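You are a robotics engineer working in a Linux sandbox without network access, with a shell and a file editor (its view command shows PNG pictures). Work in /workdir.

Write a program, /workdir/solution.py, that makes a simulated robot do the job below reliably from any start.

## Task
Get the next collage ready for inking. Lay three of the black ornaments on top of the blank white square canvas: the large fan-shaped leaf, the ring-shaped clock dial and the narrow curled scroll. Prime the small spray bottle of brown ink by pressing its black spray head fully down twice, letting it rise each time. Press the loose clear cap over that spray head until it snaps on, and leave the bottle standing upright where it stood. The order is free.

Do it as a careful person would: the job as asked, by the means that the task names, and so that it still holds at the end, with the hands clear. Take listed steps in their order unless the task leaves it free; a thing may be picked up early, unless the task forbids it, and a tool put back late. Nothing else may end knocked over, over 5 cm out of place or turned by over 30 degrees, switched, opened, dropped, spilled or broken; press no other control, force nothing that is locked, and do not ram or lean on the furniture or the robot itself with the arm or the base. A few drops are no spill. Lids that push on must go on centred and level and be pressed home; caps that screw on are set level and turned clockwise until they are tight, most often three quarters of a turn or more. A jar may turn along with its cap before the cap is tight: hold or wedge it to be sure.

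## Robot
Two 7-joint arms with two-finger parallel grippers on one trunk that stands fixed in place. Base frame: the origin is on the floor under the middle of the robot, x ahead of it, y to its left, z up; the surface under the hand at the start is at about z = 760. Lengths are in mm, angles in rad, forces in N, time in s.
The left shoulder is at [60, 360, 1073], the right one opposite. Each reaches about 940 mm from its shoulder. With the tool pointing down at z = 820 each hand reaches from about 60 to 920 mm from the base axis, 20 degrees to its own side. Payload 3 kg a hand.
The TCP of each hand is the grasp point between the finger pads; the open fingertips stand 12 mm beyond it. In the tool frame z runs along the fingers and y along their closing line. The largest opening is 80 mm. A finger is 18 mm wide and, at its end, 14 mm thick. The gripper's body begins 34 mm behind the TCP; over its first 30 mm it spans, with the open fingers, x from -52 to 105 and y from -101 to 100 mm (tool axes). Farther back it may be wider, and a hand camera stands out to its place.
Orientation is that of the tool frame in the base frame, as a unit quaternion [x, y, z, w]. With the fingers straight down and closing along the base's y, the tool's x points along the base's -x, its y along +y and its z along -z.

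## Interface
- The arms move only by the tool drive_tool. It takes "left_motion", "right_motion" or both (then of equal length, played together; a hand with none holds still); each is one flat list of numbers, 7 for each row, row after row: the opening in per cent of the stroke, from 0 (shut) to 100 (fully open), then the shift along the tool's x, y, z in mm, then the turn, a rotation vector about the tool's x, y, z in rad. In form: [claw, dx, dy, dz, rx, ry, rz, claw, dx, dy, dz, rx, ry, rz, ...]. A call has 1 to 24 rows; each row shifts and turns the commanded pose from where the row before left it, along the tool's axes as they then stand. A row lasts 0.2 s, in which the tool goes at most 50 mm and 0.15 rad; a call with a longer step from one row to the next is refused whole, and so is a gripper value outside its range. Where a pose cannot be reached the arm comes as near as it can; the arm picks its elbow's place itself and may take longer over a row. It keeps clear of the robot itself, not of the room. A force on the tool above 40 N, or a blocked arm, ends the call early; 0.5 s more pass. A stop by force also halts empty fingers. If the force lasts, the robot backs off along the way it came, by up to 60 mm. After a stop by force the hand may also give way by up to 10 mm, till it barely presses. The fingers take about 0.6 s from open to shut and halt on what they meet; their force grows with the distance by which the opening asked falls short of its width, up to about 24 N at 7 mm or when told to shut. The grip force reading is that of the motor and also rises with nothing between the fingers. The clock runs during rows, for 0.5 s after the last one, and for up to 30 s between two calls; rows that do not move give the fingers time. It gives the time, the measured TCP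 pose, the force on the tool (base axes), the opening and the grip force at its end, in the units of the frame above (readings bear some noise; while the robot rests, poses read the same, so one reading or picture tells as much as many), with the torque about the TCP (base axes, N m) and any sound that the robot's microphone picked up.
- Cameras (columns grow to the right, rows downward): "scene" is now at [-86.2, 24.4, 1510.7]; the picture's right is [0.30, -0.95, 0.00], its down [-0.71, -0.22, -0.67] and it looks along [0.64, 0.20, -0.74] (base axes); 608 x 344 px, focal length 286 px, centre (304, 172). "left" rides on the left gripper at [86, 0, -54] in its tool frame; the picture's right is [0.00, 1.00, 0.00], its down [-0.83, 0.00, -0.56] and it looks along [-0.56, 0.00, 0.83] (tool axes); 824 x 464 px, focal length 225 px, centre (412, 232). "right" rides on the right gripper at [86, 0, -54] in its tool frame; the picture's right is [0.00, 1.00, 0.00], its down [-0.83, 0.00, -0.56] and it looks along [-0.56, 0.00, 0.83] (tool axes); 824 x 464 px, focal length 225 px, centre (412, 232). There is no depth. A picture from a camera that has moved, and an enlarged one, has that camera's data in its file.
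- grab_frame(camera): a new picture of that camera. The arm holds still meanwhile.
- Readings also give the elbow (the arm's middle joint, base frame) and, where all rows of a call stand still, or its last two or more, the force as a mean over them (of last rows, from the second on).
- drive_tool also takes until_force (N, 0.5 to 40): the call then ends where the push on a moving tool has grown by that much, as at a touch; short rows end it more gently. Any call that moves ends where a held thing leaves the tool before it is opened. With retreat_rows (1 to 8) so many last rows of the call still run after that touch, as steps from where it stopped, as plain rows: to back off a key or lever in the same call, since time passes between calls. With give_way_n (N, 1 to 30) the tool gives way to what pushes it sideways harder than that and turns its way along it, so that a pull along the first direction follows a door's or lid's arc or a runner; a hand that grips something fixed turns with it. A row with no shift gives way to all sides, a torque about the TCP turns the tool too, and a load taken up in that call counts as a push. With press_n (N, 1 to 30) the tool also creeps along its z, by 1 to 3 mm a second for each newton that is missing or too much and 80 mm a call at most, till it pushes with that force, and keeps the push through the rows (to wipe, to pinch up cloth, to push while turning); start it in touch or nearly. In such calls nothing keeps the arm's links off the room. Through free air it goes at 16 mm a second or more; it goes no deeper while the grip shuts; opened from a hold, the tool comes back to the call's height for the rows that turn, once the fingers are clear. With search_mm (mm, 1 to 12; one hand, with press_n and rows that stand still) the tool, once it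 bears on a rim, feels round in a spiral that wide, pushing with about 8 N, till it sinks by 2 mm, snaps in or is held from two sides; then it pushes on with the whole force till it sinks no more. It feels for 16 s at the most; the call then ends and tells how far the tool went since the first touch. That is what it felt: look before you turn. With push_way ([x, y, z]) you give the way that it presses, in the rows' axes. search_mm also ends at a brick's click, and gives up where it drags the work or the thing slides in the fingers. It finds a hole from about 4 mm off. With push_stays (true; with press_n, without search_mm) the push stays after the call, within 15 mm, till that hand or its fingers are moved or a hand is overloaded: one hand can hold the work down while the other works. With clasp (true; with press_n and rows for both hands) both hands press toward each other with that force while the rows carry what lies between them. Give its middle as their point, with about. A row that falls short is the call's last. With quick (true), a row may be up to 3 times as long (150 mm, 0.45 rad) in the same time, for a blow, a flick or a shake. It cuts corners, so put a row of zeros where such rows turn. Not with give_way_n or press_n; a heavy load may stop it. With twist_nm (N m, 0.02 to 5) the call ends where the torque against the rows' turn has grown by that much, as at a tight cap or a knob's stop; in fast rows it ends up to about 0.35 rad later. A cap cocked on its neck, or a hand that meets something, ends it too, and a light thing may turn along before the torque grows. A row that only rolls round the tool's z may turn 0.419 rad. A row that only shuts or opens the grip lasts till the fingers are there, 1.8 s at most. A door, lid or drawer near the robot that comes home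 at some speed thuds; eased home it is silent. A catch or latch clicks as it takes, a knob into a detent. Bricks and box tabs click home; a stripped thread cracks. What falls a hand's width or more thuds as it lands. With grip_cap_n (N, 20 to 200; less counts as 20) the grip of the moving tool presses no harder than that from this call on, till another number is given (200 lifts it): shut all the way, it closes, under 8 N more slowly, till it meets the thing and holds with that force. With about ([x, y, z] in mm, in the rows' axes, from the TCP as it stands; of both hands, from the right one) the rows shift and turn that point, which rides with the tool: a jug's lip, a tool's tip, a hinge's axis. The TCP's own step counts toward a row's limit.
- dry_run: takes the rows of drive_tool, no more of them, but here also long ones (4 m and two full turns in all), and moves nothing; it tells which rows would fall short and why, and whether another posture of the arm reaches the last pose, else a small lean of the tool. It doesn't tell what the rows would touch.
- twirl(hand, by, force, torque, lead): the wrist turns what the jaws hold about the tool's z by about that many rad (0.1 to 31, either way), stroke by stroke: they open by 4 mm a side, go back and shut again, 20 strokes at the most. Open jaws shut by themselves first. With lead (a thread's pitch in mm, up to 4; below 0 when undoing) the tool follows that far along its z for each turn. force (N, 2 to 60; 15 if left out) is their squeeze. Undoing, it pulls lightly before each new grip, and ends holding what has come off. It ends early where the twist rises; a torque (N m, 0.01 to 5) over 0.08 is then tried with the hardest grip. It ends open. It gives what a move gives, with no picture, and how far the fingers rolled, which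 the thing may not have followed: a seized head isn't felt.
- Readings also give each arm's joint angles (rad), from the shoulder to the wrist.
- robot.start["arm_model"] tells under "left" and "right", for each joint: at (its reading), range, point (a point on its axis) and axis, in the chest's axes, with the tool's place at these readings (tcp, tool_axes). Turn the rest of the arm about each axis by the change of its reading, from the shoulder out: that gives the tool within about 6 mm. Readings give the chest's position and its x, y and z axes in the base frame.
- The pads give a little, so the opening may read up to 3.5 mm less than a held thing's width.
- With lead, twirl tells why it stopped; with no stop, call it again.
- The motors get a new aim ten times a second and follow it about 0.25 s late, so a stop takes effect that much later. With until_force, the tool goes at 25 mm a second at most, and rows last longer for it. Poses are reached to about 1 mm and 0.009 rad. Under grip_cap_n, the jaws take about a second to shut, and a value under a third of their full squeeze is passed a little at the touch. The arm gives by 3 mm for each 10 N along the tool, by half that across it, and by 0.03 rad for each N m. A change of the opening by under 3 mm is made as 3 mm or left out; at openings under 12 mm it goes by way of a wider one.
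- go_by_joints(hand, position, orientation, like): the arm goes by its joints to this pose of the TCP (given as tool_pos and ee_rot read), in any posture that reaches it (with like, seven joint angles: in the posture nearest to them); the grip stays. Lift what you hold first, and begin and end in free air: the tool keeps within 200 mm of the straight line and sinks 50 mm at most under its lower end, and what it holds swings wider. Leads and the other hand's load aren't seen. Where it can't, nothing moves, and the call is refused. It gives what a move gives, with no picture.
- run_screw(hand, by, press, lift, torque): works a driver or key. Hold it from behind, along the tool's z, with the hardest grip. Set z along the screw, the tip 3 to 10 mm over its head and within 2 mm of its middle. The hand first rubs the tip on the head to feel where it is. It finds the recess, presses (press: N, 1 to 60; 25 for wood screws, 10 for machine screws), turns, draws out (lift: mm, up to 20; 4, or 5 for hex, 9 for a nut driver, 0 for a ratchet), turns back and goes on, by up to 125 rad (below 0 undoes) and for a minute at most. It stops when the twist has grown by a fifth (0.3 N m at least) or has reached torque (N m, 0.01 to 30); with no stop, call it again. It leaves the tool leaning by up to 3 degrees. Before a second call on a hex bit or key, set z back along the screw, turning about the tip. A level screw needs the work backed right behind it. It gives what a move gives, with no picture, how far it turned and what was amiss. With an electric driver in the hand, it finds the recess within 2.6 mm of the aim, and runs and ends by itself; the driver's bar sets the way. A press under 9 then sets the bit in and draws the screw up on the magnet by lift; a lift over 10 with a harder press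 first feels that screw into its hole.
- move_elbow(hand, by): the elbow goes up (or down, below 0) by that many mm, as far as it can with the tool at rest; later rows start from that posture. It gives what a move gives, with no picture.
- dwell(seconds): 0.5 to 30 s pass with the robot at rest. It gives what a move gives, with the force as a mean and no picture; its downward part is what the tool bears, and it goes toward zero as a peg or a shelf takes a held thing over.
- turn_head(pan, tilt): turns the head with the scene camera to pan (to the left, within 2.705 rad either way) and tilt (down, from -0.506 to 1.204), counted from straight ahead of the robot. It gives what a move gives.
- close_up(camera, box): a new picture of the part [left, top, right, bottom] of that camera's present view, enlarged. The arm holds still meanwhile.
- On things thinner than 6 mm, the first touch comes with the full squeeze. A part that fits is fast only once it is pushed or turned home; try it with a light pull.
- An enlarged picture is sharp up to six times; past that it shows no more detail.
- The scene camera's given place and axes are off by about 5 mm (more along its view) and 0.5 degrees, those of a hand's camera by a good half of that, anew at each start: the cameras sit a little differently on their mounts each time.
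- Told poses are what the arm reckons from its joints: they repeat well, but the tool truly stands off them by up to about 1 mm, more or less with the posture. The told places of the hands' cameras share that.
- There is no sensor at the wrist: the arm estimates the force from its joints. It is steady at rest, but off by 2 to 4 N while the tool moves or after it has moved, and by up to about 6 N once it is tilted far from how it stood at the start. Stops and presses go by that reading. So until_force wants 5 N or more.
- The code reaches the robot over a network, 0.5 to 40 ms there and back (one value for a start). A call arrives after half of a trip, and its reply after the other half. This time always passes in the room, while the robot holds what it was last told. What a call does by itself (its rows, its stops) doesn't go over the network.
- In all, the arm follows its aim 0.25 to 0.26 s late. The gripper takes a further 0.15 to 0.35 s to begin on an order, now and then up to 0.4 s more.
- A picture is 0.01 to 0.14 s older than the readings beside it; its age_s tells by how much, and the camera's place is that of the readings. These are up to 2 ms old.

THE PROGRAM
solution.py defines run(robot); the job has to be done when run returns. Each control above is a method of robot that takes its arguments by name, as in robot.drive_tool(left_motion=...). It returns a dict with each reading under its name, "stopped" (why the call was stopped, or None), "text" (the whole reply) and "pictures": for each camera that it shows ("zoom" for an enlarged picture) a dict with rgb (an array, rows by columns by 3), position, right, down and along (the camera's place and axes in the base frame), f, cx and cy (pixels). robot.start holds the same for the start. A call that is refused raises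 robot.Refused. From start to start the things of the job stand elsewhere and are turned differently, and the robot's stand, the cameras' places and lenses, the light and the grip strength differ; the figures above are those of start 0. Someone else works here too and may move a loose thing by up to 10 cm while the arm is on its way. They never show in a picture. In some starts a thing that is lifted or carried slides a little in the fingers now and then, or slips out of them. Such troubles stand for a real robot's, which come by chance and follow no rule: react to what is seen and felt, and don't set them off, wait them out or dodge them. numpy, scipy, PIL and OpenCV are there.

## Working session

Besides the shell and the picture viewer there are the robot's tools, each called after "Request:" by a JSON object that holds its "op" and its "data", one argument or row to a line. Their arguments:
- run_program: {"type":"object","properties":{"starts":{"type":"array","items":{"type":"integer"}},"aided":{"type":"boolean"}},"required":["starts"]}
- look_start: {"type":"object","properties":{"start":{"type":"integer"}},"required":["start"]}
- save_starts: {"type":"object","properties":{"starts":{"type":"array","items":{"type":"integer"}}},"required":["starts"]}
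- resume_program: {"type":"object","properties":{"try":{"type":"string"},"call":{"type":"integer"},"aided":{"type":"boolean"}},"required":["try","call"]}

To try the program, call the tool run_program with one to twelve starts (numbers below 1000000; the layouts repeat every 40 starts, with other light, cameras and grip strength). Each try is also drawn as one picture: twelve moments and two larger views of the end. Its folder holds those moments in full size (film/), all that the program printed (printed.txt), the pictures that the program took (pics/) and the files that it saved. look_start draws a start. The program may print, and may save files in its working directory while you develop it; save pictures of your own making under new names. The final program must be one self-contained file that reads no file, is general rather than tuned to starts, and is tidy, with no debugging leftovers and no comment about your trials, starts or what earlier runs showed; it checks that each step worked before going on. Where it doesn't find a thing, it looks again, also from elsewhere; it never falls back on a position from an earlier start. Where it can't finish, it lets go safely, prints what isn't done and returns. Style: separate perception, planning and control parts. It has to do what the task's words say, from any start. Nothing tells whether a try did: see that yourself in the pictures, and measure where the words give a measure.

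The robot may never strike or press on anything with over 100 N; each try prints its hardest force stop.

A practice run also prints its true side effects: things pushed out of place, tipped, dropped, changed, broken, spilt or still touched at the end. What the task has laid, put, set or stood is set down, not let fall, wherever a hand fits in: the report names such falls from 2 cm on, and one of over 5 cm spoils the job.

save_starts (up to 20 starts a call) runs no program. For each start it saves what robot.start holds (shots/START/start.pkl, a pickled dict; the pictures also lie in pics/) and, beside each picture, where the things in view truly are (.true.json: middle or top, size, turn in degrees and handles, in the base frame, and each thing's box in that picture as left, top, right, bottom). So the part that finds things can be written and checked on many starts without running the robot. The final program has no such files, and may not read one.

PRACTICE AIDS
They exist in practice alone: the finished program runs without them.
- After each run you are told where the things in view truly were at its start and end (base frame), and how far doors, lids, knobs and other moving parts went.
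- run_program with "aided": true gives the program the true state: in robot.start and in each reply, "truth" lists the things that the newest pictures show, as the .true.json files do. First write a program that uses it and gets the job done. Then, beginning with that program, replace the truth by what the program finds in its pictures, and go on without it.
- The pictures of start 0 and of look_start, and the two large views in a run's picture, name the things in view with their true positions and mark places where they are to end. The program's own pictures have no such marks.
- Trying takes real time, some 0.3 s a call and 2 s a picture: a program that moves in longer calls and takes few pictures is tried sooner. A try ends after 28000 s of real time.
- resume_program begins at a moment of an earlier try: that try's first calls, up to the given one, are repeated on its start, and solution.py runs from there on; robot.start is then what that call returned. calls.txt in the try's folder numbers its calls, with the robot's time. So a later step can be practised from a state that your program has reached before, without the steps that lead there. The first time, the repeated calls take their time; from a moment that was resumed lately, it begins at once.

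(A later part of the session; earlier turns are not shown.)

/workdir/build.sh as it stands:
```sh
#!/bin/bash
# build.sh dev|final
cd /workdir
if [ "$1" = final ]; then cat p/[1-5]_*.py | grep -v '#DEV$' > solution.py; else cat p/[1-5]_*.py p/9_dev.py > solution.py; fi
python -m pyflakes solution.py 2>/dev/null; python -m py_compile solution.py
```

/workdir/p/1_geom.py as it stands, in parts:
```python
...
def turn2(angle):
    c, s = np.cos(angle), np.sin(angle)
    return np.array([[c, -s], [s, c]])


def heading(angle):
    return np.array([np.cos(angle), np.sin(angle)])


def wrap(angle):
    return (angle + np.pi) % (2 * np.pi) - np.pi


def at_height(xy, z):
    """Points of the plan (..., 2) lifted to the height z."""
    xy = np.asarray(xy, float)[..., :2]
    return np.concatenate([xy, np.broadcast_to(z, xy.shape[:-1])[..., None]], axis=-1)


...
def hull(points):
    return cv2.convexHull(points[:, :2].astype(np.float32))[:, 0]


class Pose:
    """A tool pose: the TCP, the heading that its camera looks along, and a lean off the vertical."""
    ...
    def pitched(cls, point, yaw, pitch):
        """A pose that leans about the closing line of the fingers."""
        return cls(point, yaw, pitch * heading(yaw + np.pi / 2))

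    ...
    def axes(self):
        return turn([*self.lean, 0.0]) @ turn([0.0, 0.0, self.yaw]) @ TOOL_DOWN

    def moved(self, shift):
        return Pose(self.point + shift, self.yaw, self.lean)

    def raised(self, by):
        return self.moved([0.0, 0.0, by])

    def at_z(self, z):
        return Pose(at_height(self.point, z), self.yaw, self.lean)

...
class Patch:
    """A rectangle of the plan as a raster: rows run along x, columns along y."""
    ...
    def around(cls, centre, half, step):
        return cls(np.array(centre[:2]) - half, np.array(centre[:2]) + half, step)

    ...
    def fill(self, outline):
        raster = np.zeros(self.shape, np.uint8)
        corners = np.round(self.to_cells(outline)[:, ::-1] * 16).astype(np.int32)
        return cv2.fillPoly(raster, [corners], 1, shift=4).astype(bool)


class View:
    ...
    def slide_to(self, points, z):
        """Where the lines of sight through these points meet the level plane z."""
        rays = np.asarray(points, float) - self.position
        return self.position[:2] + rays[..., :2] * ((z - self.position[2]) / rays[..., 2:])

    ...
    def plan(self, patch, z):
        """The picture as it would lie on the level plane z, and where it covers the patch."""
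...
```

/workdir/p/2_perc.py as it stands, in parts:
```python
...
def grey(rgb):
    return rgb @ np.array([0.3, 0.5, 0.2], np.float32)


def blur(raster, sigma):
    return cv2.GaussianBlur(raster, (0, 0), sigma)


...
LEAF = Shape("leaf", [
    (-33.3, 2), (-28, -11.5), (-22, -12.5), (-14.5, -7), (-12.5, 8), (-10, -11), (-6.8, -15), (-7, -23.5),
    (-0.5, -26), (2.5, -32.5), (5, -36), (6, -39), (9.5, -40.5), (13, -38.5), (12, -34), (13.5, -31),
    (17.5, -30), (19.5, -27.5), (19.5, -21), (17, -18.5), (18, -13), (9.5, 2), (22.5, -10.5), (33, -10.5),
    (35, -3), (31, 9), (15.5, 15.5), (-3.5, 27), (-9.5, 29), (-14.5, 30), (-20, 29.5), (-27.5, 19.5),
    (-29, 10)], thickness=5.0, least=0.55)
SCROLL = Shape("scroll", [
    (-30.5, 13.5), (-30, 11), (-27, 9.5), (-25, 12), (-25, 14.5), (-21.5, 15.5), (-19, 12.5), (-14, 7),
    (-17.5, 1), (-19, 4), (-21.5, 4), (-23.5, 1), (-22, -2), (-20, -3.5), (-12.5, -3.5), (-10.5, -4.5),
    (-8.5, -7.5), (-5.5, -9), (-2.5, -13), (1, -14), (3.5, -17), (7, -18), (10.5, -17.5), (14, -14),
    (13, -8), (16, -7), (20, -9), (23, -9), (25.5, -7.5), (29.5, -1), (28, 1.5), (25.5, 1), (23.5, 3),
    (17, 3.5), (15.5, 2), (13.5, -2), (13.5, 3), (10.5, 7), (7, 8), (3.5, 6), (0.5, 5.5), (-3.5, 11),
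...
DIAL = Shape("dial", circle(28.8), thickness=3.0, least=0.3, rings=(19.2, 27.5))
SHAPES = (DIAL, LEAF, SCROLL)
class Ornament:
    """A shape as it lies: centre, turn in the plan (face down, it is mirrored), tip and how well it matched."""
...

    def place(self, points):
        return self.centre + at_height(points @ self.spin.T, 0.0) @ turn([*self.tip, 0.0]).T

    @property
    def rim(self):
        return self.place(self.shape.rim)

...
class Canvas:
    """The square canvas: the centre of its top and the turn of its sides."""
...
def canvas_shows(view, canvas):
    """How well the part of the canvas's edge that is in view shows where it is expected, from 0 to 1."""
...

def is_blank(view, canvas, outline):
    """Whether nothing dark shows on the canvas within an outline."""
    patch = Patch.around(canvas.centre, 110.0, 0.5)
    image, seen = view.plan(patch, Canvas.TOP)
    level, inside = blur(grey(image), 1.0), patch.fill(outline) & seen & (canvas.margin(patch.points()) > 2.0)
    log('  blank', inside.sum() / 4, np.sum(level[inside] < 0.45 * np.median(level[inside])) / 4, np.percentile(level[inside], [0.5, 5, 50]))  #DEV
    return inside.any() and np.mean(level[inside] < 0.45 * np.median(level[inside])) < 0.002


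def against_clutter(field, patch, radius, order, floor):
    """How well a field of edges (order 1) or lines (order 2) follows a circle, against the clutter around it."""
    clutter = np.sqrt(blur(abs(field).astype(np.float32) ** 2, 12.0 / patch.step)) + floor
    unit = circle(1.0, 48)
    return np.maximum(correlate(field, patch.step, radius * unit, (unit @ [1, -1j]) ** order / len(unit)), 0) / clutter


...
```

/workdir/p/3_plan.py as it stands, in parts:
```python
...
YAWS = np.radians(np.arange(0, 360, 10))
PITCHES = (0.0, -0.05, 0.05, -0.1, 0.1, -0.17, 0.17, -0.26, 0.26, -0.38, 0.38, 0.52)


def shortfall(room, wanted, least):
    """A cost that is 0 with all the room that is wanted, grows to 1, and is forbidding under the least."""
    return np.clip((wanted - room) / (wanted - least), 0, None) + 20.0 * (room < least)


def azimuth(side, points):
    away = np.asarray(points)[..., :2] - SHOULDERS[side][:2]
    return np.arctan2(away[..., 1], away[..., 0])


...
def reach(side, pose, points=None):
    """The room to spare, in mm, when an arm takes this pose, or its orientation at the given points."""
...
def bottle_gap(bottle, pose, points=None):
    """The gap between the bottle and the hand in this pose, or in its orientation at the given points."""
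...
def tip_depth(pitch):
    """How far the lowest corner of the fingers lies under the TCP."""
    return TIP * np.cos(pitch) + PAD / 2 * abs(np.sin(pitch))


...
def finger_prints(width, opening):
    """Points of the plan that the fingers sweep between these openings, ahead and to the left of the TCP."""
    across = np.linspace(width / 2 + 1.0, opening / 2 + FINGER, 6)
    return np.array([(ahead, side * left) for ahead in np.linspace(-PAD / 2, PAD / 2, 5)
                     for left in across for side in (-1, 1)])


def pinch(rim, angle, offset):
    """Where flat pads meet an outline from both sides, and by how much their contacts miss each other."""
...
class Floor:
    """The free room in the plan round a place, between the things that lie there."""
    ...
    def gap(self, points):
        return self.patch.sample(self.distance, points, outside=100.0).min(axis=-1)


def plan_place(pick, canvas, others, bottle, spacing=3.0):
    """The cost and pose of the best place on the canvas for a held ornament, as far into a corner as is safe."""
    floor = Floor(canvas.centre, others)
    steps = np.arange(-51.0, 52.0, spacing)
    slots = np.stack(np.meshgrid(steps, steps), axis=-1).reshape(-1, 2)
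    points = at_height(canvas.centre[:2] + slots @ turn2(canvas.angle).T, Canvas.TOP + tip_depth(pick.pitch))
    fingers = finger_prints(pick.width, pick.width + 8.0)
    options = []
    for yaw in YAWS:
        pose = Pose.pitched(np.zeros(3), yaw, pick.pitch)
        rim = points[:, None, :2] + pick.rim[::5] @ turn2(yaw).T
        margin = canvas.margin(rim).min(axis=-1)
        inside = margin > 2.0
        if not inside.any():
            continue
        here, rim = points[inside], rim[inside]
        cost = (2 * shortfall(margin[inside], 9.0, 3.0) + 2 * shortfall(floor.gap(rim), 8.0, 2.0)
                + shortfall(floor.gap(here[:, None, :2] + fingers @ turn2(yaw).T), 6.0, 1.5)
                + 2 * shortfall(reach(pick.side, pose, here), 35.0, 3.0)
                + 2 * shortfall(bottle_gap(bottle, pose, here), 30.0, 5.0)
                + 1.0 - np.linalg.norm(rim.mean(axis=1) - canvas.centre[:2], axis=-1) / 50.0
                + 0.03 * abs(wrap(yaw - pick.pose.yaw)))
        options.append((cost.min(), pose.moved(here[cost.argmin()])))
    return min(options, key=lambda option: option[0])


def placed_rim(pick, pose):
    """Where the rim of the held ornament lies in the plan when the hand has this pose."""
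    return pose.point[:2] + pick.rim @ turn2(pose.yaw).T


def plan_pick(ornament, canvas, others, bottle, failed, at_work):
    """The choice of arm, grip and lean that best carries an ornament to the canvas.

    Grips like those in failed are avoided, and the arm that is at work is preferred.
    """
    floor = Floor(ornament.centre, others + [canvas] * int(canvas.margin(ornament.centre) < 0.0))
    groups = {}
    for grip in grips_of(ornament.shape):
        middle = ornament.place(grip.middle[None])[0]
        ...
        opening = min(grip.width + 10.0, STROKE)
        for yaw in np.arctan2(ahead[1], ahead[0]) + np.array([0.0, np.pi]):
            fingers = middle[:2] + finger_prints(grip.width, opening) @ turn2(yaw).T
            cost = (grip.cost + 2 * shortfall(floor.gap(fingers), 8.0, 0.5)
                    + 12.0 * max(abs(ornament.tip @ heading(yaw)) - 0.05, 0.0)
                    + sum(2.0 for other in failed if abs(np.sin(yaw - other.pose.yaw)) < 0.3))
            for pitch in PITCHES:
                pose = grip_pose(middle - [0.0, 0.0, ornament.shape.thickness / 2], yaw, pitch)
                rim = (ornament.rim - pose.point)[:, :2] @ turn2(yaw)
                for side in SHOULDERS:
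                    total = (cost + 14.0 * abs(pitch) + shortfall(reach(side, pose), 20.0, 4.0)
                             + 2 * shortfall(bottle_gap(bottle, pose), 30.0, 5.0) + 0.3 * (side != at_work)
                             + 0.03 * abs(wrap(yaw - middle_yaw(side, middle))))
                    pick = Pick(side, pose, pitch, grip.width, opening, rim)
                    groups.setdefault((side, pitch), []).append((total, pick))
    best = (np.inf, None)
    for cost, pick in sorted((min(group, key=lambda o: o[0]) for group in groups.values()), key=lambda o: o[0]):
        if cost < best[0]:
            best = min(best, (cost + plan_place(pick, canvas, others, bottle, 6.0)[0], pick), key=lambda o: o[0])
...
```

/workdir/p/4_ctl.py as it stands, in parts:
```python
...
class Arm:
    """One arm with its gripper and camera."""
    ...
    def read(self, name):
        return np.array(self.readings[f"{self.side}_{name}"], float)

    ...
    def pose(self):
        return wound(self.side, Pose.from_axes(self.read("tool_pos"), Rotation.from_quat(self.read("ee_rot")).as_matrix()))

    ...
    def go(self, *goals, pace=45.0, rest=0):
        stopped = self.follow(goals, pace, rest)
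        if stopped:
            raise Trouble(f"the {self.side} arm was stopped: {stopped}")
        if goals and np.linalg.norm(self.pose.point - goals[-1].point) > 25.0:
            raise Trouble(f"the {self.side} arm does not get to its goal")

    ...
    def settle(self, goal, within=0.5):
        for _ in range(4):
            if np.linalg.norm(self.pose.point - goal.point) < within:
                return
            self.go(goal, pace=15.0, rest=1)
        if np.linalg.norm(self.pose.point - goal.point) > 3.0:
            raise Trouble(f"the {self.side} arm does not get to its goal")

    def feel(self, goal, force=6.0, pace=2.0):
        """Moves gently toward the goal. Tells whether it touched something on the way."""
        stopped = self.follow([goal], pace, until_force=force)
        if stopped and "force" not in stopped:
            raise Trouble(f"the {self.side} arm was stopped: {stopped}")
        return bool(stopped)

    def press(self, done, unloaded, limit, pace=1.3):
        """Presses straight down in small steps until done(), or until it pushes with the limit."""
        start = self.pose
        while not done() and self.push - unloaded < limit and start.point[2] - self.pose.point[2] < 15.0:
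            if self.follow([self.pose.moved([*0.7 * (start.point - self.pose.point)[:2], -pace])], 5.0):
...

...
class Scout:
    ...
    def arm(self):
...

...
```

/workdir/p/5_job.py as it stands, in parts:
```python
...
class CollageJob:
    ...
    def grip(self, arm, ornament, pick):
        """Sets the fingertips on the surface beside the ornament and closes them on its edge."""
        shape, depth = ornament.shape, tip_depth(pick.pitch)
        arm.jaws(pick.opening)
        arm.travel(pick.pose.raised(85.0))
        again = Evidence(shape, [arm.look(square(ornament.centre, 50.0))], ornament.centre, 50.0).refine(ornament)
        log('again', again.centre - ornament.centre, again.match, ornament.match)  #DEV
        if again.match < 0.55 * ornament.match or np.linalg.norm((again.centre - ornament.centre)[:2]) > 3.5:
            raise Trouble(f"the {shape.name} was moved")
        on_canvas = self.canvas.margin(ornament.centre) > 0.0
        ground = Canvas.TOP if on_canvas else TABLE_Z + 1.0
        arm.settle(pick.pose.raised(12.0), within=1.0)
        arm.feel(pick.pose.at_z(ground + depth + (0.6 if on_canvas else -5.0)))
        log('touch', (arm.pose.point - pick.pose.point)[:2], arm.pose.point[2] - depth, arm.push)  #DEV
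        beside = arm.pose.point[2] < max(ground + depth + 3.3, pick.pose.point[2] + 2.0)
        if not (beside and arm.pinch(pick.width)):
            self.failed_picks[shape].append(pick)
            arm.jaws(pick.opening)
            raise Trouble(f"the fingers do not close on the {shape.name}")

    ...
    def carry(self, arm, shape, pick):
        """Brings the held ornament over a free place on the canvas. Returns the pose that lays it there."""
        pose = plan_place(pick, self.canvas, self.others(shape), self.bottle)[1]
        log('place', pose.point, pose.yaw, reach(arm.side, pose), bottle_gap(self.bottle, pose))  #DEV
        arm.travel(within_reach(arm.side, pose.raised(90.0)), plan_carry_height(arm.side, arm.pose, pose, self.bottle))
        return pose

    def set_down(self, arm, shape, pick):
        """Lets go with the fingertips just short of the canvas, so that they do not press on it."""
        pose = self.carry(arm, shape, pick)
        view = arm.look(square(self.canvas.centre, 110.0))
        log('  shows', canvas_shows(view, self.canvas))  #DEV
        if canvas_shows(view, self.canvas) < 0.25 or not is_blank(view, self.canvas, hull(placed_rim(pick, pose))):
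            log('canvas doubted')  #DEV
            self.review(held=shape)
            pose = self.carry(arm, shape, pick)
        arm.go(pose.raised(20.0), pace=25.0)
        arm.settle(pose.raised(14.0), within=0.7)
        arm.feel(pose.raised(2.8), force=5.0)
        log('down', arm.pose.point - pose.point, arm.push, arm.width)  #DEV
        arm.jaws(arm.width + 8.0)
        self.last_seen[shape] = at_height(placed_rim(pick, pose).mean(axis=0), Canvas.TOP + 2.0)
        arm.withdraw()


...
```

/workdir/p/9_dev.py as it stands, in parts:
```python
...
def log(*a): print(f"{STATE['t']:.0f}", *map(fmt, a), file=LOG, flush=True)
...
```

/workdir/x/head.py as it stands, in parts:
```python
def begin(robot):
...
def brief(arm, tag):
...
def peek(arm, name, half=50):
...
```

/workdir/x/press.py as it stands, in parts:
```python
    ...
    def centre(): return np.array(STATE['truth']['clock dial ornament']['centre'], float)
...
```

```bash
cd /workdir; cat xb.sh xm.sh x/head.py; ls x; awk '$0~/ 39[0-9]\.| 40[0-9]\.| 41[0-9]\./' runs/034_start11/calls.txt | cut -c1-100 | head -30; head -3 runs/034_start11/calls.txt | cut -c1-150
```

```text
#!/bin/bash
cd /workdir; cat p/[1-5]_*.py p/9_dev.py x/head.py x/$1.py > solution.py; python -m py_compile solution.py
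#!/bin/bash
cd /workdir; ./xb.sh $1; sed -i "s/MODEX/$2/" solution.py

def begin(robot):
    start = dict(robot.start)
    pics = dict(start.get('pictures') or {})
    for side in SHOULDERS:
        if side not in pics:
            r = robot.grab_frame(camera=side); pics[side] = r['pictures'][side]; absorb(r)
    start['pictures'] = pics
    class R:
        def __getattr__(self, n): return getattr(robot, n)
    r = R(); r.start = start
    return r
def brief(arm, tag):
    r = arm.readings; s = arm.side
    log(tag, 'p', r[s + '_tool_pos'], 'tip', round(r[s + '_tool_pos'][2] - TIP, 1), 'F', r[s + '_ft_force'], 'w', r[s + '_width'], 'g', r[s + '_gripper_force'], (r['stopped'] or '')[:70])
def peek(arm, name, half=50):
    arm.look(square(arm.pose.point - [0, 0, 12], half))
    log('   ', name, true(name), [t.get('foot_top_z') for n, t in STATE['truth'].items() if name in n])
c1.py
c2.py
g1.py
g2.py
head.py
press.py
spike.py
stuck.py
two.py
254 390.0 s drive_tool
255 390.0 s close_up
256 392.0 s drive_tool
257 392.0 s close_up
258 394.1 s drive_tool
259 394.1 s close_up
260 400.7 s drive_tool
261 402.6 s drive_tool
262 403.9 s drive_tool
263 410.0 s drive_tool
264 414.1 s drive_tool
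265 414.1 s close_up
266 415.8 s drive_tool
267 418.1 s drive_tool
268 419.3 s drive_tool
1 4.3 s drive_tool
2 7.1 s drive_tool
3 7.1 s close_up
```

```bash
cd /workdir; cat > x/g3.py <<'E'

def run(robot):
    mode = MODEX
    robot = begin(robot); arm = Arm(robot, 'left'); arm.opening = 34.4
    base = Pose.pitched([696.81, -56.24, 773.68], 6.02, -0.1); pitch = -0.1
    if mode & 1: base = base.moved([-1.76, -1.57, 0])
    if mode & 4: base = Pose.pitched(base.point, 6.02, 0.0); pitch = 0.0
    depth = tip_depth(pitch)
    arm.settle(base.raised(12.0), within=1.0)
    unloaded = arm.push
    arm.feel(base.at_z(761 + depth - 5))
    brief(arm, 'touch')
    if mode & 2:
        arm.press(lambda: False, unloaded, limit=4.0)
        brief(arm, 'pressed')
    ok = arm.pinch(24.39)
    brief(arm, f'pinch {ok}')
    arm.go(arm.pose.raised(25), pace=6.0)
    brief(arm, 'lifted')
    peek(arm, 'scroll')
    peek(arm, 'paper')
E
./xm.sh g3 1
```

```text
(no output)
```

Request:
{"op": "resume_program", "data": {
  "try": "034_start11",
  "call": 265,
  "aided": true
}}

```text
start 11: the program ran to its end; ended at 426 s after 12 calls; force stops 0; side effects: none; picture: runs/035_start11/film.png
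truly, at the start (base frame, mm): acanthus leaf ornament middle [682.0, 22.0, 764.0], turned -90.0 degrees; blank canvas middle [295.0, 219.0, 768.0], turned -96.0 degrees; clock dial ornament middle [780.0, 51.0, 775.0], turned -67.0 degrees; scroll ornament middle [700.0, -58.0, 763.0], turned -90.0 degrees; brown ink mister spray head middle [420.0, -170.0, 859.0], slid to -0.0 (shut 0.0, open 5.0); brown ink mister pump collar middle [420.0, -170.0, 806.0], turned -90.0 degrees; paper violet middle [558.0, 242.0, 789.0], turned -90.0 degrees; paper violet middle [616.0, 228.0, 789.0], turned -90.0 degrees; paper violet middle [593.0, 271.0, 789.0], turned -90.0 degrees; paper violet middle [556.0, 298.0, 789.0], turned -90.0 degrees; trinket dish middle [593.0, 271.0, 782.0], turned -90.0 degrees; pressed sisal pad middle [593.0, 271.0, 774.0], turned -90.0 degrees; paper violet middle [639.0, 276.0, 789.0], turned -90.0 degrees; paper violet middle [604.0, 316.0, 789.0], turned -90.0 degrees; teal ink mister spray head middle [580.0, -480.0, 859.0], slid to -0.0 (shut 0.0, open 5.0); teal ink mister clear overcap middle [580.0, -480.0, 856.0], turned -90.0 degrees
truly, at the end (base frame, mm): acanthus leaf ornament middle [338.0, 246.0, 779.0], turned -160.0 degrees; blank canvas middle [295.0, 219.0, 768.0], turned -96.0 degrees; clock dial ornament middle [329.0, 179.0, 778.0], turned -81.0 degrees; scroll ornament middle [698.0, -56.0, 763.0], turned -70.0 degrees; brown ink mister pump collar middle [418.0, -171.0, 806.0], turned -90.0 degrees; paint-stained paper sheet middle [679.0, -14.0, 762.0], its own corners [[525.0, 82.0, 761.0], [537.0, -128.0, 761.0], [827.0, -106.0, 777.0], [820.0, 99.0, 770.0]], 100% lying open; silicone craft mat middle [725.0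, -110.0, 760.0], turned -90.0 degrees; water mister middle [784.0, -38.0, 776.0], turned 24.0 degrees; water mister pump collar middle [788.0, -47.0, 776.0], turned 24.0 degrees; water mister clear overcap middle [808.0, -92.0, 775.0], turned 24.0 degrees; water mister spray head middle [809.0, -95.0, 775.0], slid to -0.0 (shut 0.0, open 5.0); paper blossom middle [800.0, -225.0, 783.0], turned -90.0 degrees; keyhole ornament middle [650.0, -250.0, 763.0], turned -90.0 degrees; scalloped mini frame middle [879.0, 17.0, 763.0], turned -104.0 degrees; padded label middle [833.0, -206.0, 780.0], turned -90.0 degrees; painted collage canvas middle [853.0, -201.0, 771.0], turned -126.0 degrees
truly, parts that move: brown ink mister spray head slides from 0 (shut) to 5 (open) mm: -0 at the start, -0 to 5 on the way, -0 at the end; teal ink mister spray head slides from 0 (shut) to 5 (open) mm: -0 at the start, -0 to -0 on the way, -0 at the end; water mister spray head slides from 0 (shut) to 5 (open) mm: -0 at the start, -0 to -0 on the way, -0 at the end
```

```bash
cd /workdir; cat $(ls -d runs/* | tail -1)/log.txt | cut -c1-150; ./xm.sh g3 2
```

```text
418 touch p (695.60 -58.20 776) tip 763.70 F (0.20 0.30 1.60) w 34.50 g 0.10 stopped in row 9 (left hand): the force on the tool changed by as much
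419   pinch 25.99 25.50 0.10 763.70 0.70
421   pinch 22.79 23.20 0.50 765.10 2.70
422   pinch 19.59 29.40 0.10 763.50 1.50
423   pinch 16.39 16.60 1.60 766.20 3.40
424   pinch 13.19 13.60 0.10 766.20 3.60
424 pinch False p (694.70 -58.30 778.50) tip 766.20 F (0.10 -0.40 3.60) w 13.60 g 0.10 
426 lifted p (694.10 -57.80 800.60) tip 788.30 F (0.50 -1.20 -2) w 13.60 g 0.00 
426     scroll (true (698 -56 763) -70 0) ((761 765))
426     paper  (None (779 785) (779 787))
```

Request:
{"op": "resume_program", "data": {
  "try": "034_start11",
  "call": 265,
  "aided": true
}}

```text
start 11: the program ran to its end; ended at 427 s after 14 calls; force stops 0; side effects: none; picture: runs/036_start11/film.png
truly, at the start (base frame, mm): acanthus leaf ornament middle [682.0, 22.0, 764.0], turned -90.0 degrees; blank canvas middle [295.0, 219.0, 768.0], turned -96.0 degrees; clock dial ornament middle [780.0, 51.0, 775.0], turned -67.0 degrees; scroll ornament middle [700.0, -58.0, 763.0], turned -90.0 degrees; brown ink mister spray head middle [420.0, -170.0, 859.0], slid to -0.0 (shut 0.0, open 5.0); brown ink mister pump collar middle [420.0, -170.0, 806.0], turned -90.0 degrees; paper violet middle [558.0, 242.0, 789.0], turned -90.0 degrees; paper violet middle [616.0, 228.0, 789.0], turned -90.0 degrees; paper violet middle [593.0, 271.0, 789.0], turned -90.0 degrees; paper violet middle [556.0, 298.0, 789.0], turned -90.0 degrees; trinket dish middle [593.0, 271.0, 782.0], turned -90.0 degrees; pressed sisal pad middle [593.0, 271.0, 774.0], turned -90.0 degrees; paper violet middle [639.0, 276.0, 789.0], turned -90.0 degrees; paper violet middle [604.0, 316.0, 789.0], turned -90.0 degrees; teal ink mister spray head middle [580.0, -480.0, 859.0], slid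 to -0.0 (shut 0.0, open 5.0); teal ink mister clear overcap middle [580.0, -480.0, 856.0], turned -90.0 degrees
truly, at the end (base frame, mm): acanthus leaf ornament middle [338.0, 246.0, 779.0], turned -160.0 degrees; blank canvas middle [295.0, 219.0, 768.0], turned -96.0 degrees; clock dial ornament middle [329.0, 179.0, 778.0], turned -81.0 degrees; scroll ornament middle [699.0, -57.0, 763.0], turned -76.0 degrees; brown ink mister pump collar middle [418.0, -171.0, 806.0], turned -90.0 degrees; paint-stained paper sheet middle [679.0, -18.0, 762.0], its own corners [[522.0, 73.0, 761.0], [541.0, -136.0, 761.0], [830.0, -105.0, 777.0], [817.0, 100.0, 770.0]], 100% lying open; silicone craft mat middle [725.0, -110.0, 760.0], turned -90.0 degrees; water mister middle [784.0, -38.0, 776.0], turned 26.0 degrees; water mister pump collar middle [789.0, -47.0, 776.0], turned 26.0 degrees; water mister clear overcap middle [810.0, -92.0, 775.0], turned 26.0 degrees; water mister spray head middle [811.0, -94.0, 775.0], slid to -0.0 (shut 0.0, open 5.0); paper blossom middle [800.0, -225.0, 783.0], turned -90.0 degrees; scalloped mini frame middle [879.0, 17.0, 763.0], turned -104.0 degrees; keyhole ornament middle [650.0, -250.0, 763.0], turned -90.0 degrees; padded label middle [833.0, -206.0, 780.0], turned -90.0 degrees; painted collage canvas middle [853.0, -201.0, 771.0], turned -126.0 degrees
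truly, parts that move: brown ink mister spray head slides from 0 (shut) to 5 (open) mm: -0 at the start, -0 to -0 on the way, -0 at the end; teal ink mister spray head slides from 0 (shut) to 5 (open) mm: -0 at the start, -0 to -0 on the way, -0 at the end; water mister spray head slides from 0 (shut) to 5 (open) mm: -0 at the start, -0 to -0 on the way, -0 at the end
```

```bash
cd /workdir; cat $(ls -d runs/* | tail -1)/log.txt | cut -c1-150; ./xm.sh g3 4
```

```text
418 touch p (697 -56.70 775.80) tip 763.50 F (0.50 -0.30 1) w 34.50 g 0.20 stopped in row 7 (left hand): the force on the tool changed by as much
419 pressed p (697.10 -56.40 775.80) tip 763.50 F (-0.60 0.30 6.10) w 34.50 g 0.10 
420   pinch 25.99 25.10 1.50 763.40 5.80
422    !! left (697.60 -56 778.70) stopped in row 2 (left hand): the held thing left the tool; the commanded pose is now the measured one ()
422   pinch 22.79 22.80 0.10 766.40 0.90
423   pinch 19.59 19.80 0.00 766.50 0.00
424   pinch 16.39 16.80 0.40 766.30 1.20
425   pinch 13.19 12.90 0.20 766.60 -0.20
425 pinch False p (697.50 -56.10 778.90) tip 766.60 F (0.10 -0.20 -0.20) w 12.90 g 0.20 
427 lifted p (697.40 -56.50 803.60) tip 791.30 F (0.20 -1 -1.10) w 12.90 g 0.00 
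427     scroll (true (699 -57 763) -76 0) ((761 765))
427     paper  (None (779 787))
```

Request:
{"op": "resume_program", "data": {
  "try": "034_start11",
  "call": 265,
  "aided": true
}}

```text
start 11: the program ran to its end; ended at 423 s after 10 calls; force stops 0; side effects: scroll ornament is still touched; picture: runs/037_start11/film.png
truly, at the start (base frame, mm): acanthus leaf ornament middle [682.0, 22.0, 764.0], turned -90.0 degrees; blank canvas middle [295.0, 219.0, 768.0], turned -96.0 degrees; clock dial ornament middle [780.0, 51.0, 775.0], turned -67.0 degrees; scroll ornament middle [700.0, -58.0, 763.0], turned -90.0 degrees; brown ink mister spray head middle [420.0, -170.0, 859.0], slid to -0.0 (shut 0.0, open 5.0); brown ink mister pump collar middle [420.0, -170.0, 806.0], turned -90.0 degrees; paper violet middle [558.0, 242.0, 789.0], turned -90.0 degrees; paper violet middle [616.0, 228.0, 789.0], turned -90.0 degrees; paper violet middle [593.0, 271.0, 789.0], turned -90.0 degrees; paper violet middle [556.0, 298.0, 789.0], turned -90.0 degrees; trinket dish middle [593.0, 271.0, 782.0], turned -90.0 degrees; pressed sisal pad middle [593.0, 271.0, 774.0], turned -90.0 degrees; paper violet middle [639.0, 276.0, 789.0], turned -90.0 degrees; paper violet middle [604.0, 316.0, 789.0], turned -90.0 degrees; teal ink mister spray head middle [580.0, -480.0, 859.0], slid to -0.0 (shut 0.0, open 5.0); teal ink mister clear overcap middle [580.0, -480.0, 856.0], turned -90.0 degrees
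truly, at the end (base frame, mm): acanthus leaf ornament middle [338.0, 246.0, 779.0], turned -160.0 degrees; blank canvas middle [295.0, 219.0, 768.0], turned -96.0 degrees; clock dial ornament middle [329.0, 179.0, 778.0], turned -81.0 degrees; scroll ornament middle [698.0, -54.0, 788.0], turned -84.0 degrees; brown ink mister pump collar middle [418.0, -171.0, 806.0], turned -90.0 degrees; paint-stained paper sheet middle [682.0, -13.0, 762.0], its own corners [[528.0, 85.0, 761.0], [539.0, -125.0, 761.0], [829.0, -106.0, 777.0], [824.0, 99.0, 770.0]], 100% lying open; silicone craft mat middle [725.0, -110.0, 760.0], turned -90.0 degrees; water mister middle [787.0, -37.0, 776.0], turned 24.0 degrees; water mister pump collar middle [790.0, -46.0, 776.0], turned 24.0 degrees; water mister clear overcap middle [810.0, -91.0, 775.0], turned 24.0 degrees; water mister spray head middle [811.0, -94.0, 775.0], slid to -0.0 (shut 0.0, open 5.0); scalloped mini frame middle [879.0, 17.0, 763.0], turned -104.0 degrees; paper blossom middle [800.0, -225.0, 783.0], turned -90.0 degrees; keyhole ornament middle [650.0, -250.0, 763.0], turned -90.0 degrees; padded label middle [833.0, -206.0, 780.0], turned -90.0 degrees; painted collage canvas middle [853.0, -201.0, 771.0], turned -126.0 degrees
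truly, parts that move: brown ink mister spray head slides from 0 (shut) to 5 (open) mm: -0 at the start, -0 to -0 on the way, -0 at the end; teal ink mister spray head slides from 0 (shut) to 5 (open) mm: -0 at the start, -0 to -0 on the way, -0 at the end; water mister spray head slides from 0 (shut) to 5 (open) mm: -0 at the start, -0 to -0 on the way, -0 at the end
```

```bash
cd /workdir; cat $(ls -d runs/* | tail -1)/log.txt | cut -c1-150
```

```text
418 touch p (697.20 -56.90 775.10) tip 762.80 F (0.80 -0.10 0.60) w 34.50 g 0.10 stopped in row 9 (left hand): the force on the tool changed by as muc
419   pinch 25.99 25.80 0.10 762.80 0.20
420   pinch 22.79 24.20 18.90 762.80 0.00
421   pinch 19.59 23.90 23.00 762.80 0.20
421 pinch True p (696.60 -56.20 775.10) tip 762.80 F (0.80 -0.40 0.20) w 23.90 g 23.00 
423 lifted p (696.70 -56.30 800.10) tip 787.80 F (-0.60 -0.70 -2.20) w 23.90 g 22.60 
423    [truth] scroll ornament (697 -56 763) -> (698 -54 788) 0
423     scroll (true (698 -54 788) -84 0) ((786 790))
423     paper  (None (779 787))
```

```bash
cd /workdir; python - <<'E'
import glob,re,collections
R=collections.defaultdict(list)
for d in sorted(glob.glob('runs/03[0-4]_*')):
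    L=open(d+'/log.txt').read().split('\n'); cur=None
    for l in L:
        w=l.split()
        if len(w)>2 and w[1]=='pick': cur=[w[2],abs(float(w[-3])),d.split('/')[1],None]
        elif cur and len(w)>2 and w[1]=='touch': cur[3]=w[-2]
        elif cur and len(w)>1 and w[1] in('lifted','TROUBLE'):
            R[cur[0],cur[1]].append(('ok' if w[1]=='lifted' else 'FAIL:'+cur[2])+'@'+str(cur[3])[1:5]); cur=None
for k in sorted(R): print(k,len(R[k]),' '.join(R[k]))
E
```

```text
('dial', 0.0) 24 ok@62.8 ok@61.9 ok@62.4 ok@61.0 ok@62.0 ok@62.1 ok@62.3 ok@61.5 ok@61.9 ok@62.4 ok@61.8 ok@61.9 ok@62.4 ok@62.2 ok@61.9 ok@62.4 ok@61.4 ok@61.4 ok@62.9 ok@62.5 ok@61.9 ok@62.2 ok@61.9 ok@62.1
('dial', 0.17) 1 ok@77.1
('leaf', 0.0) 22 ok@62.5 ok@61.5 ok@62.1 ok@61.9 ok@62.0 ok@62.3 ok@61.7 ok@62.3 ok@62.7 ok@62.1 ok@61.8 ok@63.3 ok@62.3 ok@61.8 ok@62.5 ok@61.4 ok@61.8 ok@62.5 ok@62.2 ok@62.2 ok@62.1 ok@61.9
('leaf', 0.1) 4 ok@62.0 FAIL:033_start13@78.0 ok@77.8 ok@61.7
('scroll', 0.0) 16 ok@62.3 ok@61.8 ok@62.0 ok@62.2 ok@61.9 ok@61.8 ok@62.9 ok@62.0 ok@61.8 ok@63.0 ok@61.0 ok@62.6 ok@61.6 ok@62.1 ok@62.1 ok@62.1
('scroll', 0.05) 5 ok@62.0 ok@61.9 ok@78.4 ok@61.8 ok@62.0
('scroll', 0.1) 7 ok@62.8 ok@61.3 FAIL:034_start11@62.8 FAIL:034_start11@62.7 FAIL:034_start11@62.9 ok@62.7 ok@61.7
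('scroll', 0.17) 3 ok@77.2 FAIL:033_start13@80.1 FAIL:033_start13@81.3
```

```bash
cd /workdir; python - <<'E'
def sub(f,a,b):
    s=open(f).read(); assert s.count(a)==1,(f,a,s.count(a)); open(f,'w').write(s.replace(a,b))
def between(f,a,b,new):
    s=open(f).read(); i=s.index(a); j=s.index(b,i); open(f,'w').write(s[:i]+new+s[j:])
G,P,L,C,J=['p/'+n for n in ('1_geom.py','2_perc.py','3_plan.py','4_ctl.py','5_job.py')]
sub(G,'''    def moved(self, shift):
''','''    def place(self, points):
        """Where points that ride with the tool are."""
        return self.point + points @ self.axes.T

    def moved(self, shift):
''')
between(P,'def is_blank(','def against_clutter(','''def is_blank(view, canvas, outline, held):
    """Whether nothing dark shows on the canvas within an outline, but for the thing that is held over it."""
    patch = Patch.around(canvas.centre, 110.0, 0.5)
    image, seen = view.plan(patch, Canvas.TOP)
    seen &= canvas.margin(patch.points()) > 2.0
    seen &= ndimage.distance_transform_edt(~patch.fill(hull(view.slide_to(held, Canvas.TOP)))) * patch.step > 12.0
    level = blur(grey(image), 1.0)
    log('  blank', np.sum(seen & patch.fill(hull(outline))) / 4, np.sum(seen & patch.fill(hull(outline)) & (level < 0.45 * np.median(level[seen]))) / 4)  #DEV
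    return np.sum(seen & patch.fill(hull(outline)) & (level < 0.45 * np.median(level[seen]))) * patch.step ** 2 < 8.0


''')
between(L,'def plan_place(','def plan_pick(','''def plan_place(pick, canvas, others, bottle, spacing=3.0):
    """The cost and pose of the best place on the canvas for a held ornament, as far into a corner as is safe.

    The hand leans a little, with the ornament, where the arm would not get there otherwise.
    """
    floor = Floor(canvas.centre, others)
    steps = np.arange(-51.0, 52.0, spacing)
    slots = np.stack(np.meshgrid(steps, steps), axis=-1).reshape(-1, 2)
    points = at_height(canvas.centre[:2] + slots @ turn2(canvas.angle).T, Canvas.TOP + tip_depth(pick.pitch))
    outward = azimuth(pick.side, canvas.centre)
    options = []
    for yaw in YAWS:
        level = Pose.pitched(np.zeros(3), yaw, pick.pitch)
        rim = level.place(pick.rim[::5])[:, :2]
        fingers = finger_prints(pick.width, pick.width + 8.0) @ turn2(yaw).T
        margin = canvas.margin(points[:, None, :2] + rim).min(axis=-1)
        here, margin = points[margin > 2.0], margin[margin > 2.0]
        cost = (2 * shortfall(margin, 9.0, 3.0) + 2 * shortfall(floor.gap(here[:, None, :2] + rim), 8.0, 2.0)
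                + shortfall(floor.gap(here[:, None, :2] + fingers), 6.0, 1.5)
                + 1.0 - np.linalg.norm(here[:, :2] + rim.mean(axis=0) - canvas.centre[:2], axis=-1) / 50.0
                + 0.03 * abs(wrap(yaw - pick.pose.yaw)))
        for lean in LEANS:
            dip = (lean * np.vstack([rim, fingers]) @ heading(outward)).max()
            pose = Pose([0.0, 0.0, dip], yaw, level.lean + lean * heading(outward + np.pi / 2))
            total = (cost + 6.0 * abs(lean) + 0.1 * dip + 2 * shortfall(reach(pick.side, pose, here), 22.0, 3.0)
                     + 2 * shortfall(bottle_gap(bottle, pose, here), 30.0, 5.0))
            options.append((total.min(), pose.moved(here[total.argmin()])))
    return min(options, key=lambda option: option[0])


''')
sub(L,'''-0.38, 0.38, 0.52)
''','''-0.38, 0.38, 0.52)
LEANS = (0.0, -0.06, 0.06, -0.12, 0.12, -0.18, 0.18)
''')
sub(L,'''                rim = (ornament.rim - pose.point)[:, :2] @ turn2(yaw)
''','''                rim = at_height(ornament.rim - pose.point, -tip_depth(pitch)) @ pose.axes
''')
sub(L,'14.0 * abs(pitch)','22.0 * abs(pitch)')
sub(J,'''        if canvas_shows(view, self.canvas) < 0.25 or not is_blank(view, self.canvas, hull(placed_rim(pick, pose))):
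''','''        if not (canvas_shows(view, self.canvas) > 0.25
                and is_blank(view, self.canvas, pose.place(pick.rim), arm.pose.place(pick.rim))):
''')
sub(J,'at_height(placed_rim(pick, pose).mean(axis=0), Canvas.TOP + 2.0)','at_height(pose.place(pick.rim).mean(axis=0), Canvas.TOP + 2.0)')
sub(J,"log('place', pose.point, pose.yaw,","log('place', pose.point, pose.yaw, pose.lean,")
sub(J,'''        arm.settle(pick.pose.raised(12.0), within=1.0)
        arm.feel(pick.pose.at_z(ground + depth + (0.6 if on_canvas else -5.0)))
        log('touch', (arm.pose.point - pick.pose.point)[:2], arm.pose.point[2] - depth, arm.push)  #DEV
        beside = arm.pose.point[2] < max(ground + depth + 3.3, pick.pose.point[2] + 2.0)
''','''        pose = pick.pose.moved(shift)
        arm.settle(pose.raised(12.0), within=1.0)
        arm.feel(pose.at_z(ground + depth + (0.6 if on_canvas else -5.0)))
        log('touch', (arm.pose.point - pose.point)[:2], arm.pose.point[2] - depth, arm.push)  #DEV
        beside = arm.pose.point[2] < max(ground + depth + 3.3, pose.point[2] + 2.0)
''')
sub(J,'''        if again.match < 0.55 * ornament.match or np.linalg.norm((again.centre - ornament.centre)[:2]) > 3.5:
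''','''        shift = at_height(again.centre - ornament.centre, 0.0)
        if again.match < 0.55 * ornament.match or np.linalg.norm(shift) > 4.0:
''')
E
cat t_plan.py | head -40; grep -n "pick.rim\|\.rim @" p/*.py
```

```text
from lib import *
import lib,time
lib.log=lambda *a:None
vs=run_views('022_start12')
o=locate_ornament(DIAL,[v for v in vs if 247<v.t<254],np.array([776,208,763.]),50.)
v=[v for v in vs if abs(v.position[2]-1180)<8][0]
sheet=locate_sheet(v,o.centre-3.5*(o.covered-o.centre),o.covered)
leaf=Ornament(LEAF,[681,172,764],np.eye(2)); scroll=Ornament(SCROLL,[700,92,763],np.eye(2))
t=time.time(); H=plan_holds('right',sheet,o,[leaf,scroll],np.array([420,-20,836.])); print(len(H),time.time()-t)
for h in H[:30:6]: print(h.pose.point,h.pose.yaw,h.pose.lean,h.slide,backed_off(h.pose).point)
cv=Canvas([415,255],0)
for sh,c in ((LEAF,(782,22)),(SCROLL,(800,-58)),(SCROLL,(880,-58)),(DIAL,(880,51))):
  for a in (0,1.57):
    t=time.time(); p=plan_pick(Ornament(sh,[*c,763],turn2(a)),cv,[],np.array([520,-170,836.]),[],'right')
    print(sh.name,c,p.side,p.pose.point,round(p.pose.yaw,2),p.pitch,round(p.width),round(reach(p.side,p.pose),1),round(time.time()-t,1))
print(within_reach('left',Pose([850,109,783],0.2)).lean)
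p/3_plan.py:150:        rim = level.place(pick.rim[::5])[:, :2]
p/5_job.py:331:                and is_blank(view, self.canvas, pose.place(pick.rim), arm.pose.place(pick.rim))):
p/5_job.py:340:        self.last_seen[shape] = at_height(pose.place(pick.rim).mean(axis=0), Canvas.TOP + 2.0)
```

```bash
cd /workdir; cat > t_plan.py <<'E'
from lib import *
import lib,time
lib.log=lambda *a:None
for cvp,sh in (((295,219,-96),(0,-100)),((315,333,-130),(0,0)),((290,340,0),(0,0)),((292,-9,163),(0,0)),((425,241,-117),(100,-100)),((330,20,20),(0,0))):
    cv=Canvas(cvp[:2],np.radians(cvp[2]%90)); sh=np.array([*sh,0]); bottle=np.array([420,-70,836.])+sh
    O={DIAL:Ornament(DIAL,np.array([600,150,762.5])+sh,np.eye(2)),LEAF:Ornament(LEAF,np.array([682,128,763])+sh,turn2(0)),SCROLL:Ornament(SCROLL,np.array([701,42,763])+sh,turn2(0))}
    print(cvp)
    for s in SHAPES:
        t=time.time(); o=O.pop(s); p=plan_pick(o,cv,list(O.values()),bottle,[],'left')
        c,pose=plan_place(p,cv,list(O.values()),bottle)
        n=Ornament(s,at_height(pose.place((o.centre-p.pose.point)@p.pose.axes),779),turn2(pose.yaw-p.pose.yaw)@o.spin)
        print('  ',s.name,p.side,'pitch',p.pitch,'w',round(p.width),'| c',round(c,2),pose.point,'lean',round(np.linalg.norm(pose.lean),2),'reach',round(reach(p.side,pose)),'margin',round(cv.margin(n.rim).min(),1),'gap',round(Floor(n.centre,list(O.values())).gap(n.rim),1),'low',pose.place(p.rim)[:,2].min().round(1),'bottle',round(float(bottle_gap(bottle,pose))),round(time.time()-t,1)); O[s]=n
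E
python t_plan.py
```

```text
(295, 219, -96)
   dial left pitch 0.0 w 58 | c -0.02 [327.04 179.43 789.3 ] lean 0.0 reach 44 margin 10.2 gap 197.5 low 777.0 bottle 293 0.8
   leaf left pitch 0.0 w 63 | c 0.14 [340.22 247.43 789.3 ] lean 0.0 reach 24 margin 8.2 gap 7.8 low 777.0 bottle 296 0.8
   scroll left pitch 0.0 w 24 | c 0.81 [256.85 171.73 792.11] lean 0.12 reach 25 margin 8.0 gap 12.9 low 777.1 bottle 242 0.9
(315, 333, -130)
   dial left pitch 0.0 w 58 | c -0.03 [365.72 337.44 789.3 ] lean 0.0 reach 29 margin 10.2 gap 197.5 low 777.0 bottle 318 0.8
   leaf left pitch 0.0 w 63 | c 1.32 [325.96 280.72 792.98] lean 0.12 reach 31 margin 8.1 gap 7.5 low 777.1 bottle 243 1.2
   scroll left pitch 0.0 w 24 | c 0.84 [327.1  389.42 792.75] lean 0.12 reach 22 margin 11.2 gap 12.6 low 777.0 bottle 349 0.9
(290, 340, 0)
   dial left pitch 0.0 w 58 | c 1.06 [326.   304.   792.75] lean 0.12 reach 25 margin 10.3 gap 197.5 low 777.1 bottle 260 1.1
   leaf left pitch 0.0 w 63 | c 1.5 [332.   373.   794.25] lean 0.12 reach 25 margin 8.8 gap 6.6 low 779.4 bottle 321 1.3
   scroll left pitch 0.1 w 24 | c 2.87 [275.   391.   794.72] lean 0.28 reach 7 margin 10.3 gap 10.6 low 777.2 bottle 350 2.7
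(292, -9, 163)
   dial left pitch 0.0 w 58 | c -0.03 [336.95  14.9  789.3 ] lean 0.0 reach 106 margin 10.2 gap 197.5 low 777.0 bottle 48 0.7
   leaf left pitch 0.0 w 63 | c 0.05 [260.61  31.97 789.3 ] lean 0.0 reach 48 margin 11.2 gap 19.4 low 777.0 bottle 61 0.7
   scroll left pitch 0.0 w 24 | c -0.19 [314.38 -69.17 789.3 ] lean 0.0 reach 26 margin 11.1 gap 42.2 low 777.0 bottle 39 0.8
(425, 241, -117)
   dial left pitch 0.0 w 58 | c -0.03 [473.42 256.73 789.3 ] lean 0.0 reach 148 margin 10.2 gap 197.5 low 777.0 bottle 350 0.8
   leaf left pitch 0.0 w 63 | c 0.0 [377.94 227.94 789.3 ] lean 0.0 reach 66 margin 9.0 gap 40.5 low 777.0 bottle 301 0.7
   scroll right pitch -0.05 w 24 | c -0.24 [439.27 176.49 789.73] lean 0.05 reach 61 margin 8.7 gap 23.1 low 777.0 bottle 232 0.8
(330, 20, 20)
   dial left pitch 0.0 w 58 | c -0.02 [351.52  66.14 789.3 ] lean 0.0 reach 136 margin 10.2 gap 197.5 low 777.0 bottle 85 0.8
   leaf left pitch 0.0 w 63 | c 0.08 [314.12 -24.09 789.3 ] lean 0.0 reach 61 margin 10.3 gap 35.6 low 777.0 bottle 45 0.7
   scroll left pitch 0.0 w 24 | c -0.25 [284.37  57.66 789.3 ] lean 0.0 reach 87 margin 10.5 gap 14.7 low 777.0 bottle 58 0.8
```

```bash
cd /workdir; ./build.sh dev; grep -v "pinch\|covered\|lies" runs/030_start52/log.txt | sed -n '/ slid /,/ornament dial/p' | cut -c1-200 | head -20; grep -h "left the tool" runs/03[0-4]*/log.txt | awk '{print $4,$5,$6}' | tr '\n' ' '; echo; grep -B3 -A8 "^344 " runs/033_start17/log.txt | cut -c1-140; grep -B3 -A14 "^304 " runs/034_start42/log.txt | cut -c1-140
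```

```text
311 slid 1.00 (-0.75 0.17 6) (-0.15 0.04) 0.14 (815.84 217 780.24)
312    [truth] clock dial ornament (810 243 774) -> (824 257 774) 9
312 slid 1.40 (-0.52 0.44 6) (-0.19 0.06) 0.14 None
324 lifted 55.70 20.60
324 place (403.36 116.39 789.30) 4.36 143.01 54.85 830.00
327    !! left (446.30 115.40 831.60) stopped in row 12 (left hand): the held thing left the tool; the commanded pose is now the measured one ()
328 TROUBLE lay the left arm was stopped: stopped in row 12 (left hand): the held thing left the tool; the commanded pose is now the measured one
333    [truth] clock dial ornament (824 257 774) -> (504 101 762) 180
333 glance dial ((503.53 101.10 763) 0.20)
336 search dial ((0.56 (504 100)) (0.18 (571 -12)) (0.13 (685 -17)))
340 glance dial ((504.17 101.10 763) 0.64)
345 ornament dial ((504.13 100.95 760.96) (-0.92 -3.95) 0.63) (true (504 101 762) 170 180)
(779.80 50.90 775.30) (776.40 209.70 774.90) (446.30 115.40 831.60) the left arm (635 -34.70 778.50) (592.70 251.70 778.70) (611.70 88 774.20) (315.60 363.30 790.90) (613.20 0.10 778.20) (466.40 120.50 830.50) (571.10 51.10 773.80) (779 50.20 775.30) (704.70 -43.70 779.60) (606.80 64.90 777.80) (398.50 16.40 909.90) 
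340   pinch 22.79 24.20 20.50 762.70 1.10
342 lifted 24.20 19.70
342 place (377.83 157.38 789.30) 5.24 98.92 176.44 830.00
344    !! left (466.40 120.50 830.50) stopped in row 9 (left hand): the held thing left the tool; the commanded pose is now the measured one
346    [truth] scroll ornament (750 43 763) -> (378 157 813) 2
349 down (0.27 0.22 3.10) 0.30 22.70
354    [truth] scroll ornament (378 157 813) -> (379 157 779) 0
354 canvas ((354 102.50 777) 34 0.84) (true (353 102 768) 34 0)
357 glance scroll ((379.80 157.11 779) 0.84)
361 ornament scroll ((379.88 156.96 777.25) (-0.39 0.51) 0.85) (true (379 157 779) -121 0)
361   lies 0.25 0.01 10.39 16.35
364   covered 0.31
299   pinch 61.08 62.60 20.00 762.20 -2.00
301 lifted 62.60 19.40
301 place (261.83 32.01 789.30) 0.52 48.27 58.62
304    !! left (398.50 16.40 909.90) stopped in row 12 (left hand): the held thing left the tool; the commanded pose is now the measured one
306    [truth] acanthus leaf ornament (682 122 764) -> (263 30 868) 0
306   shows 0.52
306   blank 3059.25 442.50 (9.30 13.89 123.48)
306 canvas doubted
309    [truth] acanthus leaf ornament (263 30 868) -> (299 -7 996) 1
309 canvas ((291.50 -9.50 777) 72 0.83) (true (292 -9 768) 163 0)
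312    [truth] acanthus leaf ornament (299 -7 996) -> (398 47 925) 0
312   covered 0.24
312 glance dial ((336.96 13.52 778.91) 0.80)
314    [truth] acanthus leaf ornament (398 47 925) -> (439 -22 925) 0
316    [truth] acanthus leaf ornament (439 -22 925) -> (359 117 925) 0
316   covered 0.25
316 ornament dial ((336.85 13.69 778.02) (-0.24 0.38) 0.80) (true (336 14 778) -28 0)
316 place (260.83 32.01 789.30) 0.52 47.94 59.46
```

```bash
cd /workdir; python - <<'E'
import glob,re
for d in sorted(glob.glob('runs/0[23]*')):
    try: L=open(d+'/log.txt').read().split('\n')
    except: continue
    for l in L:
        m=re.match(r'(\d+) +\[truth\] (.*) \((\S+) (\S+) (\S+)\) -> \((\S+) (\S+) (\S+)\)',l)
        if m:
            a=[float(v) for v in m.groups()[2:]]
            if abs(a[2]-a[5])<2 and a[2]<800 and ((a[0]-a[3])**2+(a[1]-a[4])**2)**.5>15: print(d,l)
E
```

```text
runs/022_start12 277    [truth] acanthus leaf ornament (681 172 764) -> (592 151 764) 0
runs/022_start12 277    [truth] scroll ornament (700 92 763) -> (639 96 763) 0
runs/023_start12 287    [truth] acanthus leaf ornament (697 191 767) -> (683 185 766) 7
runs/029_start12 292    [truth] clock dial ornament (798 223 776) -> (810 233 776) 11
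runs/030_start11 371    [truth] acanthus leaf ornament (682 22 764) -> (664 27 764) 0
runs/030_start52 312    [truth] clock dial ornament (810 243 774) -> (824 257 774) 9
runs/031_start11 521    [truth] scroll ornament (261 175 778) -> (261 220 777) 0
runs/033_start13 335    [truth] clock dial ornament (366 337 778) -> (313 362 778) 0
runs/034_start11 499    [truth] scroll ornament (695 -64 763) -> (702 -45 763) 0
```

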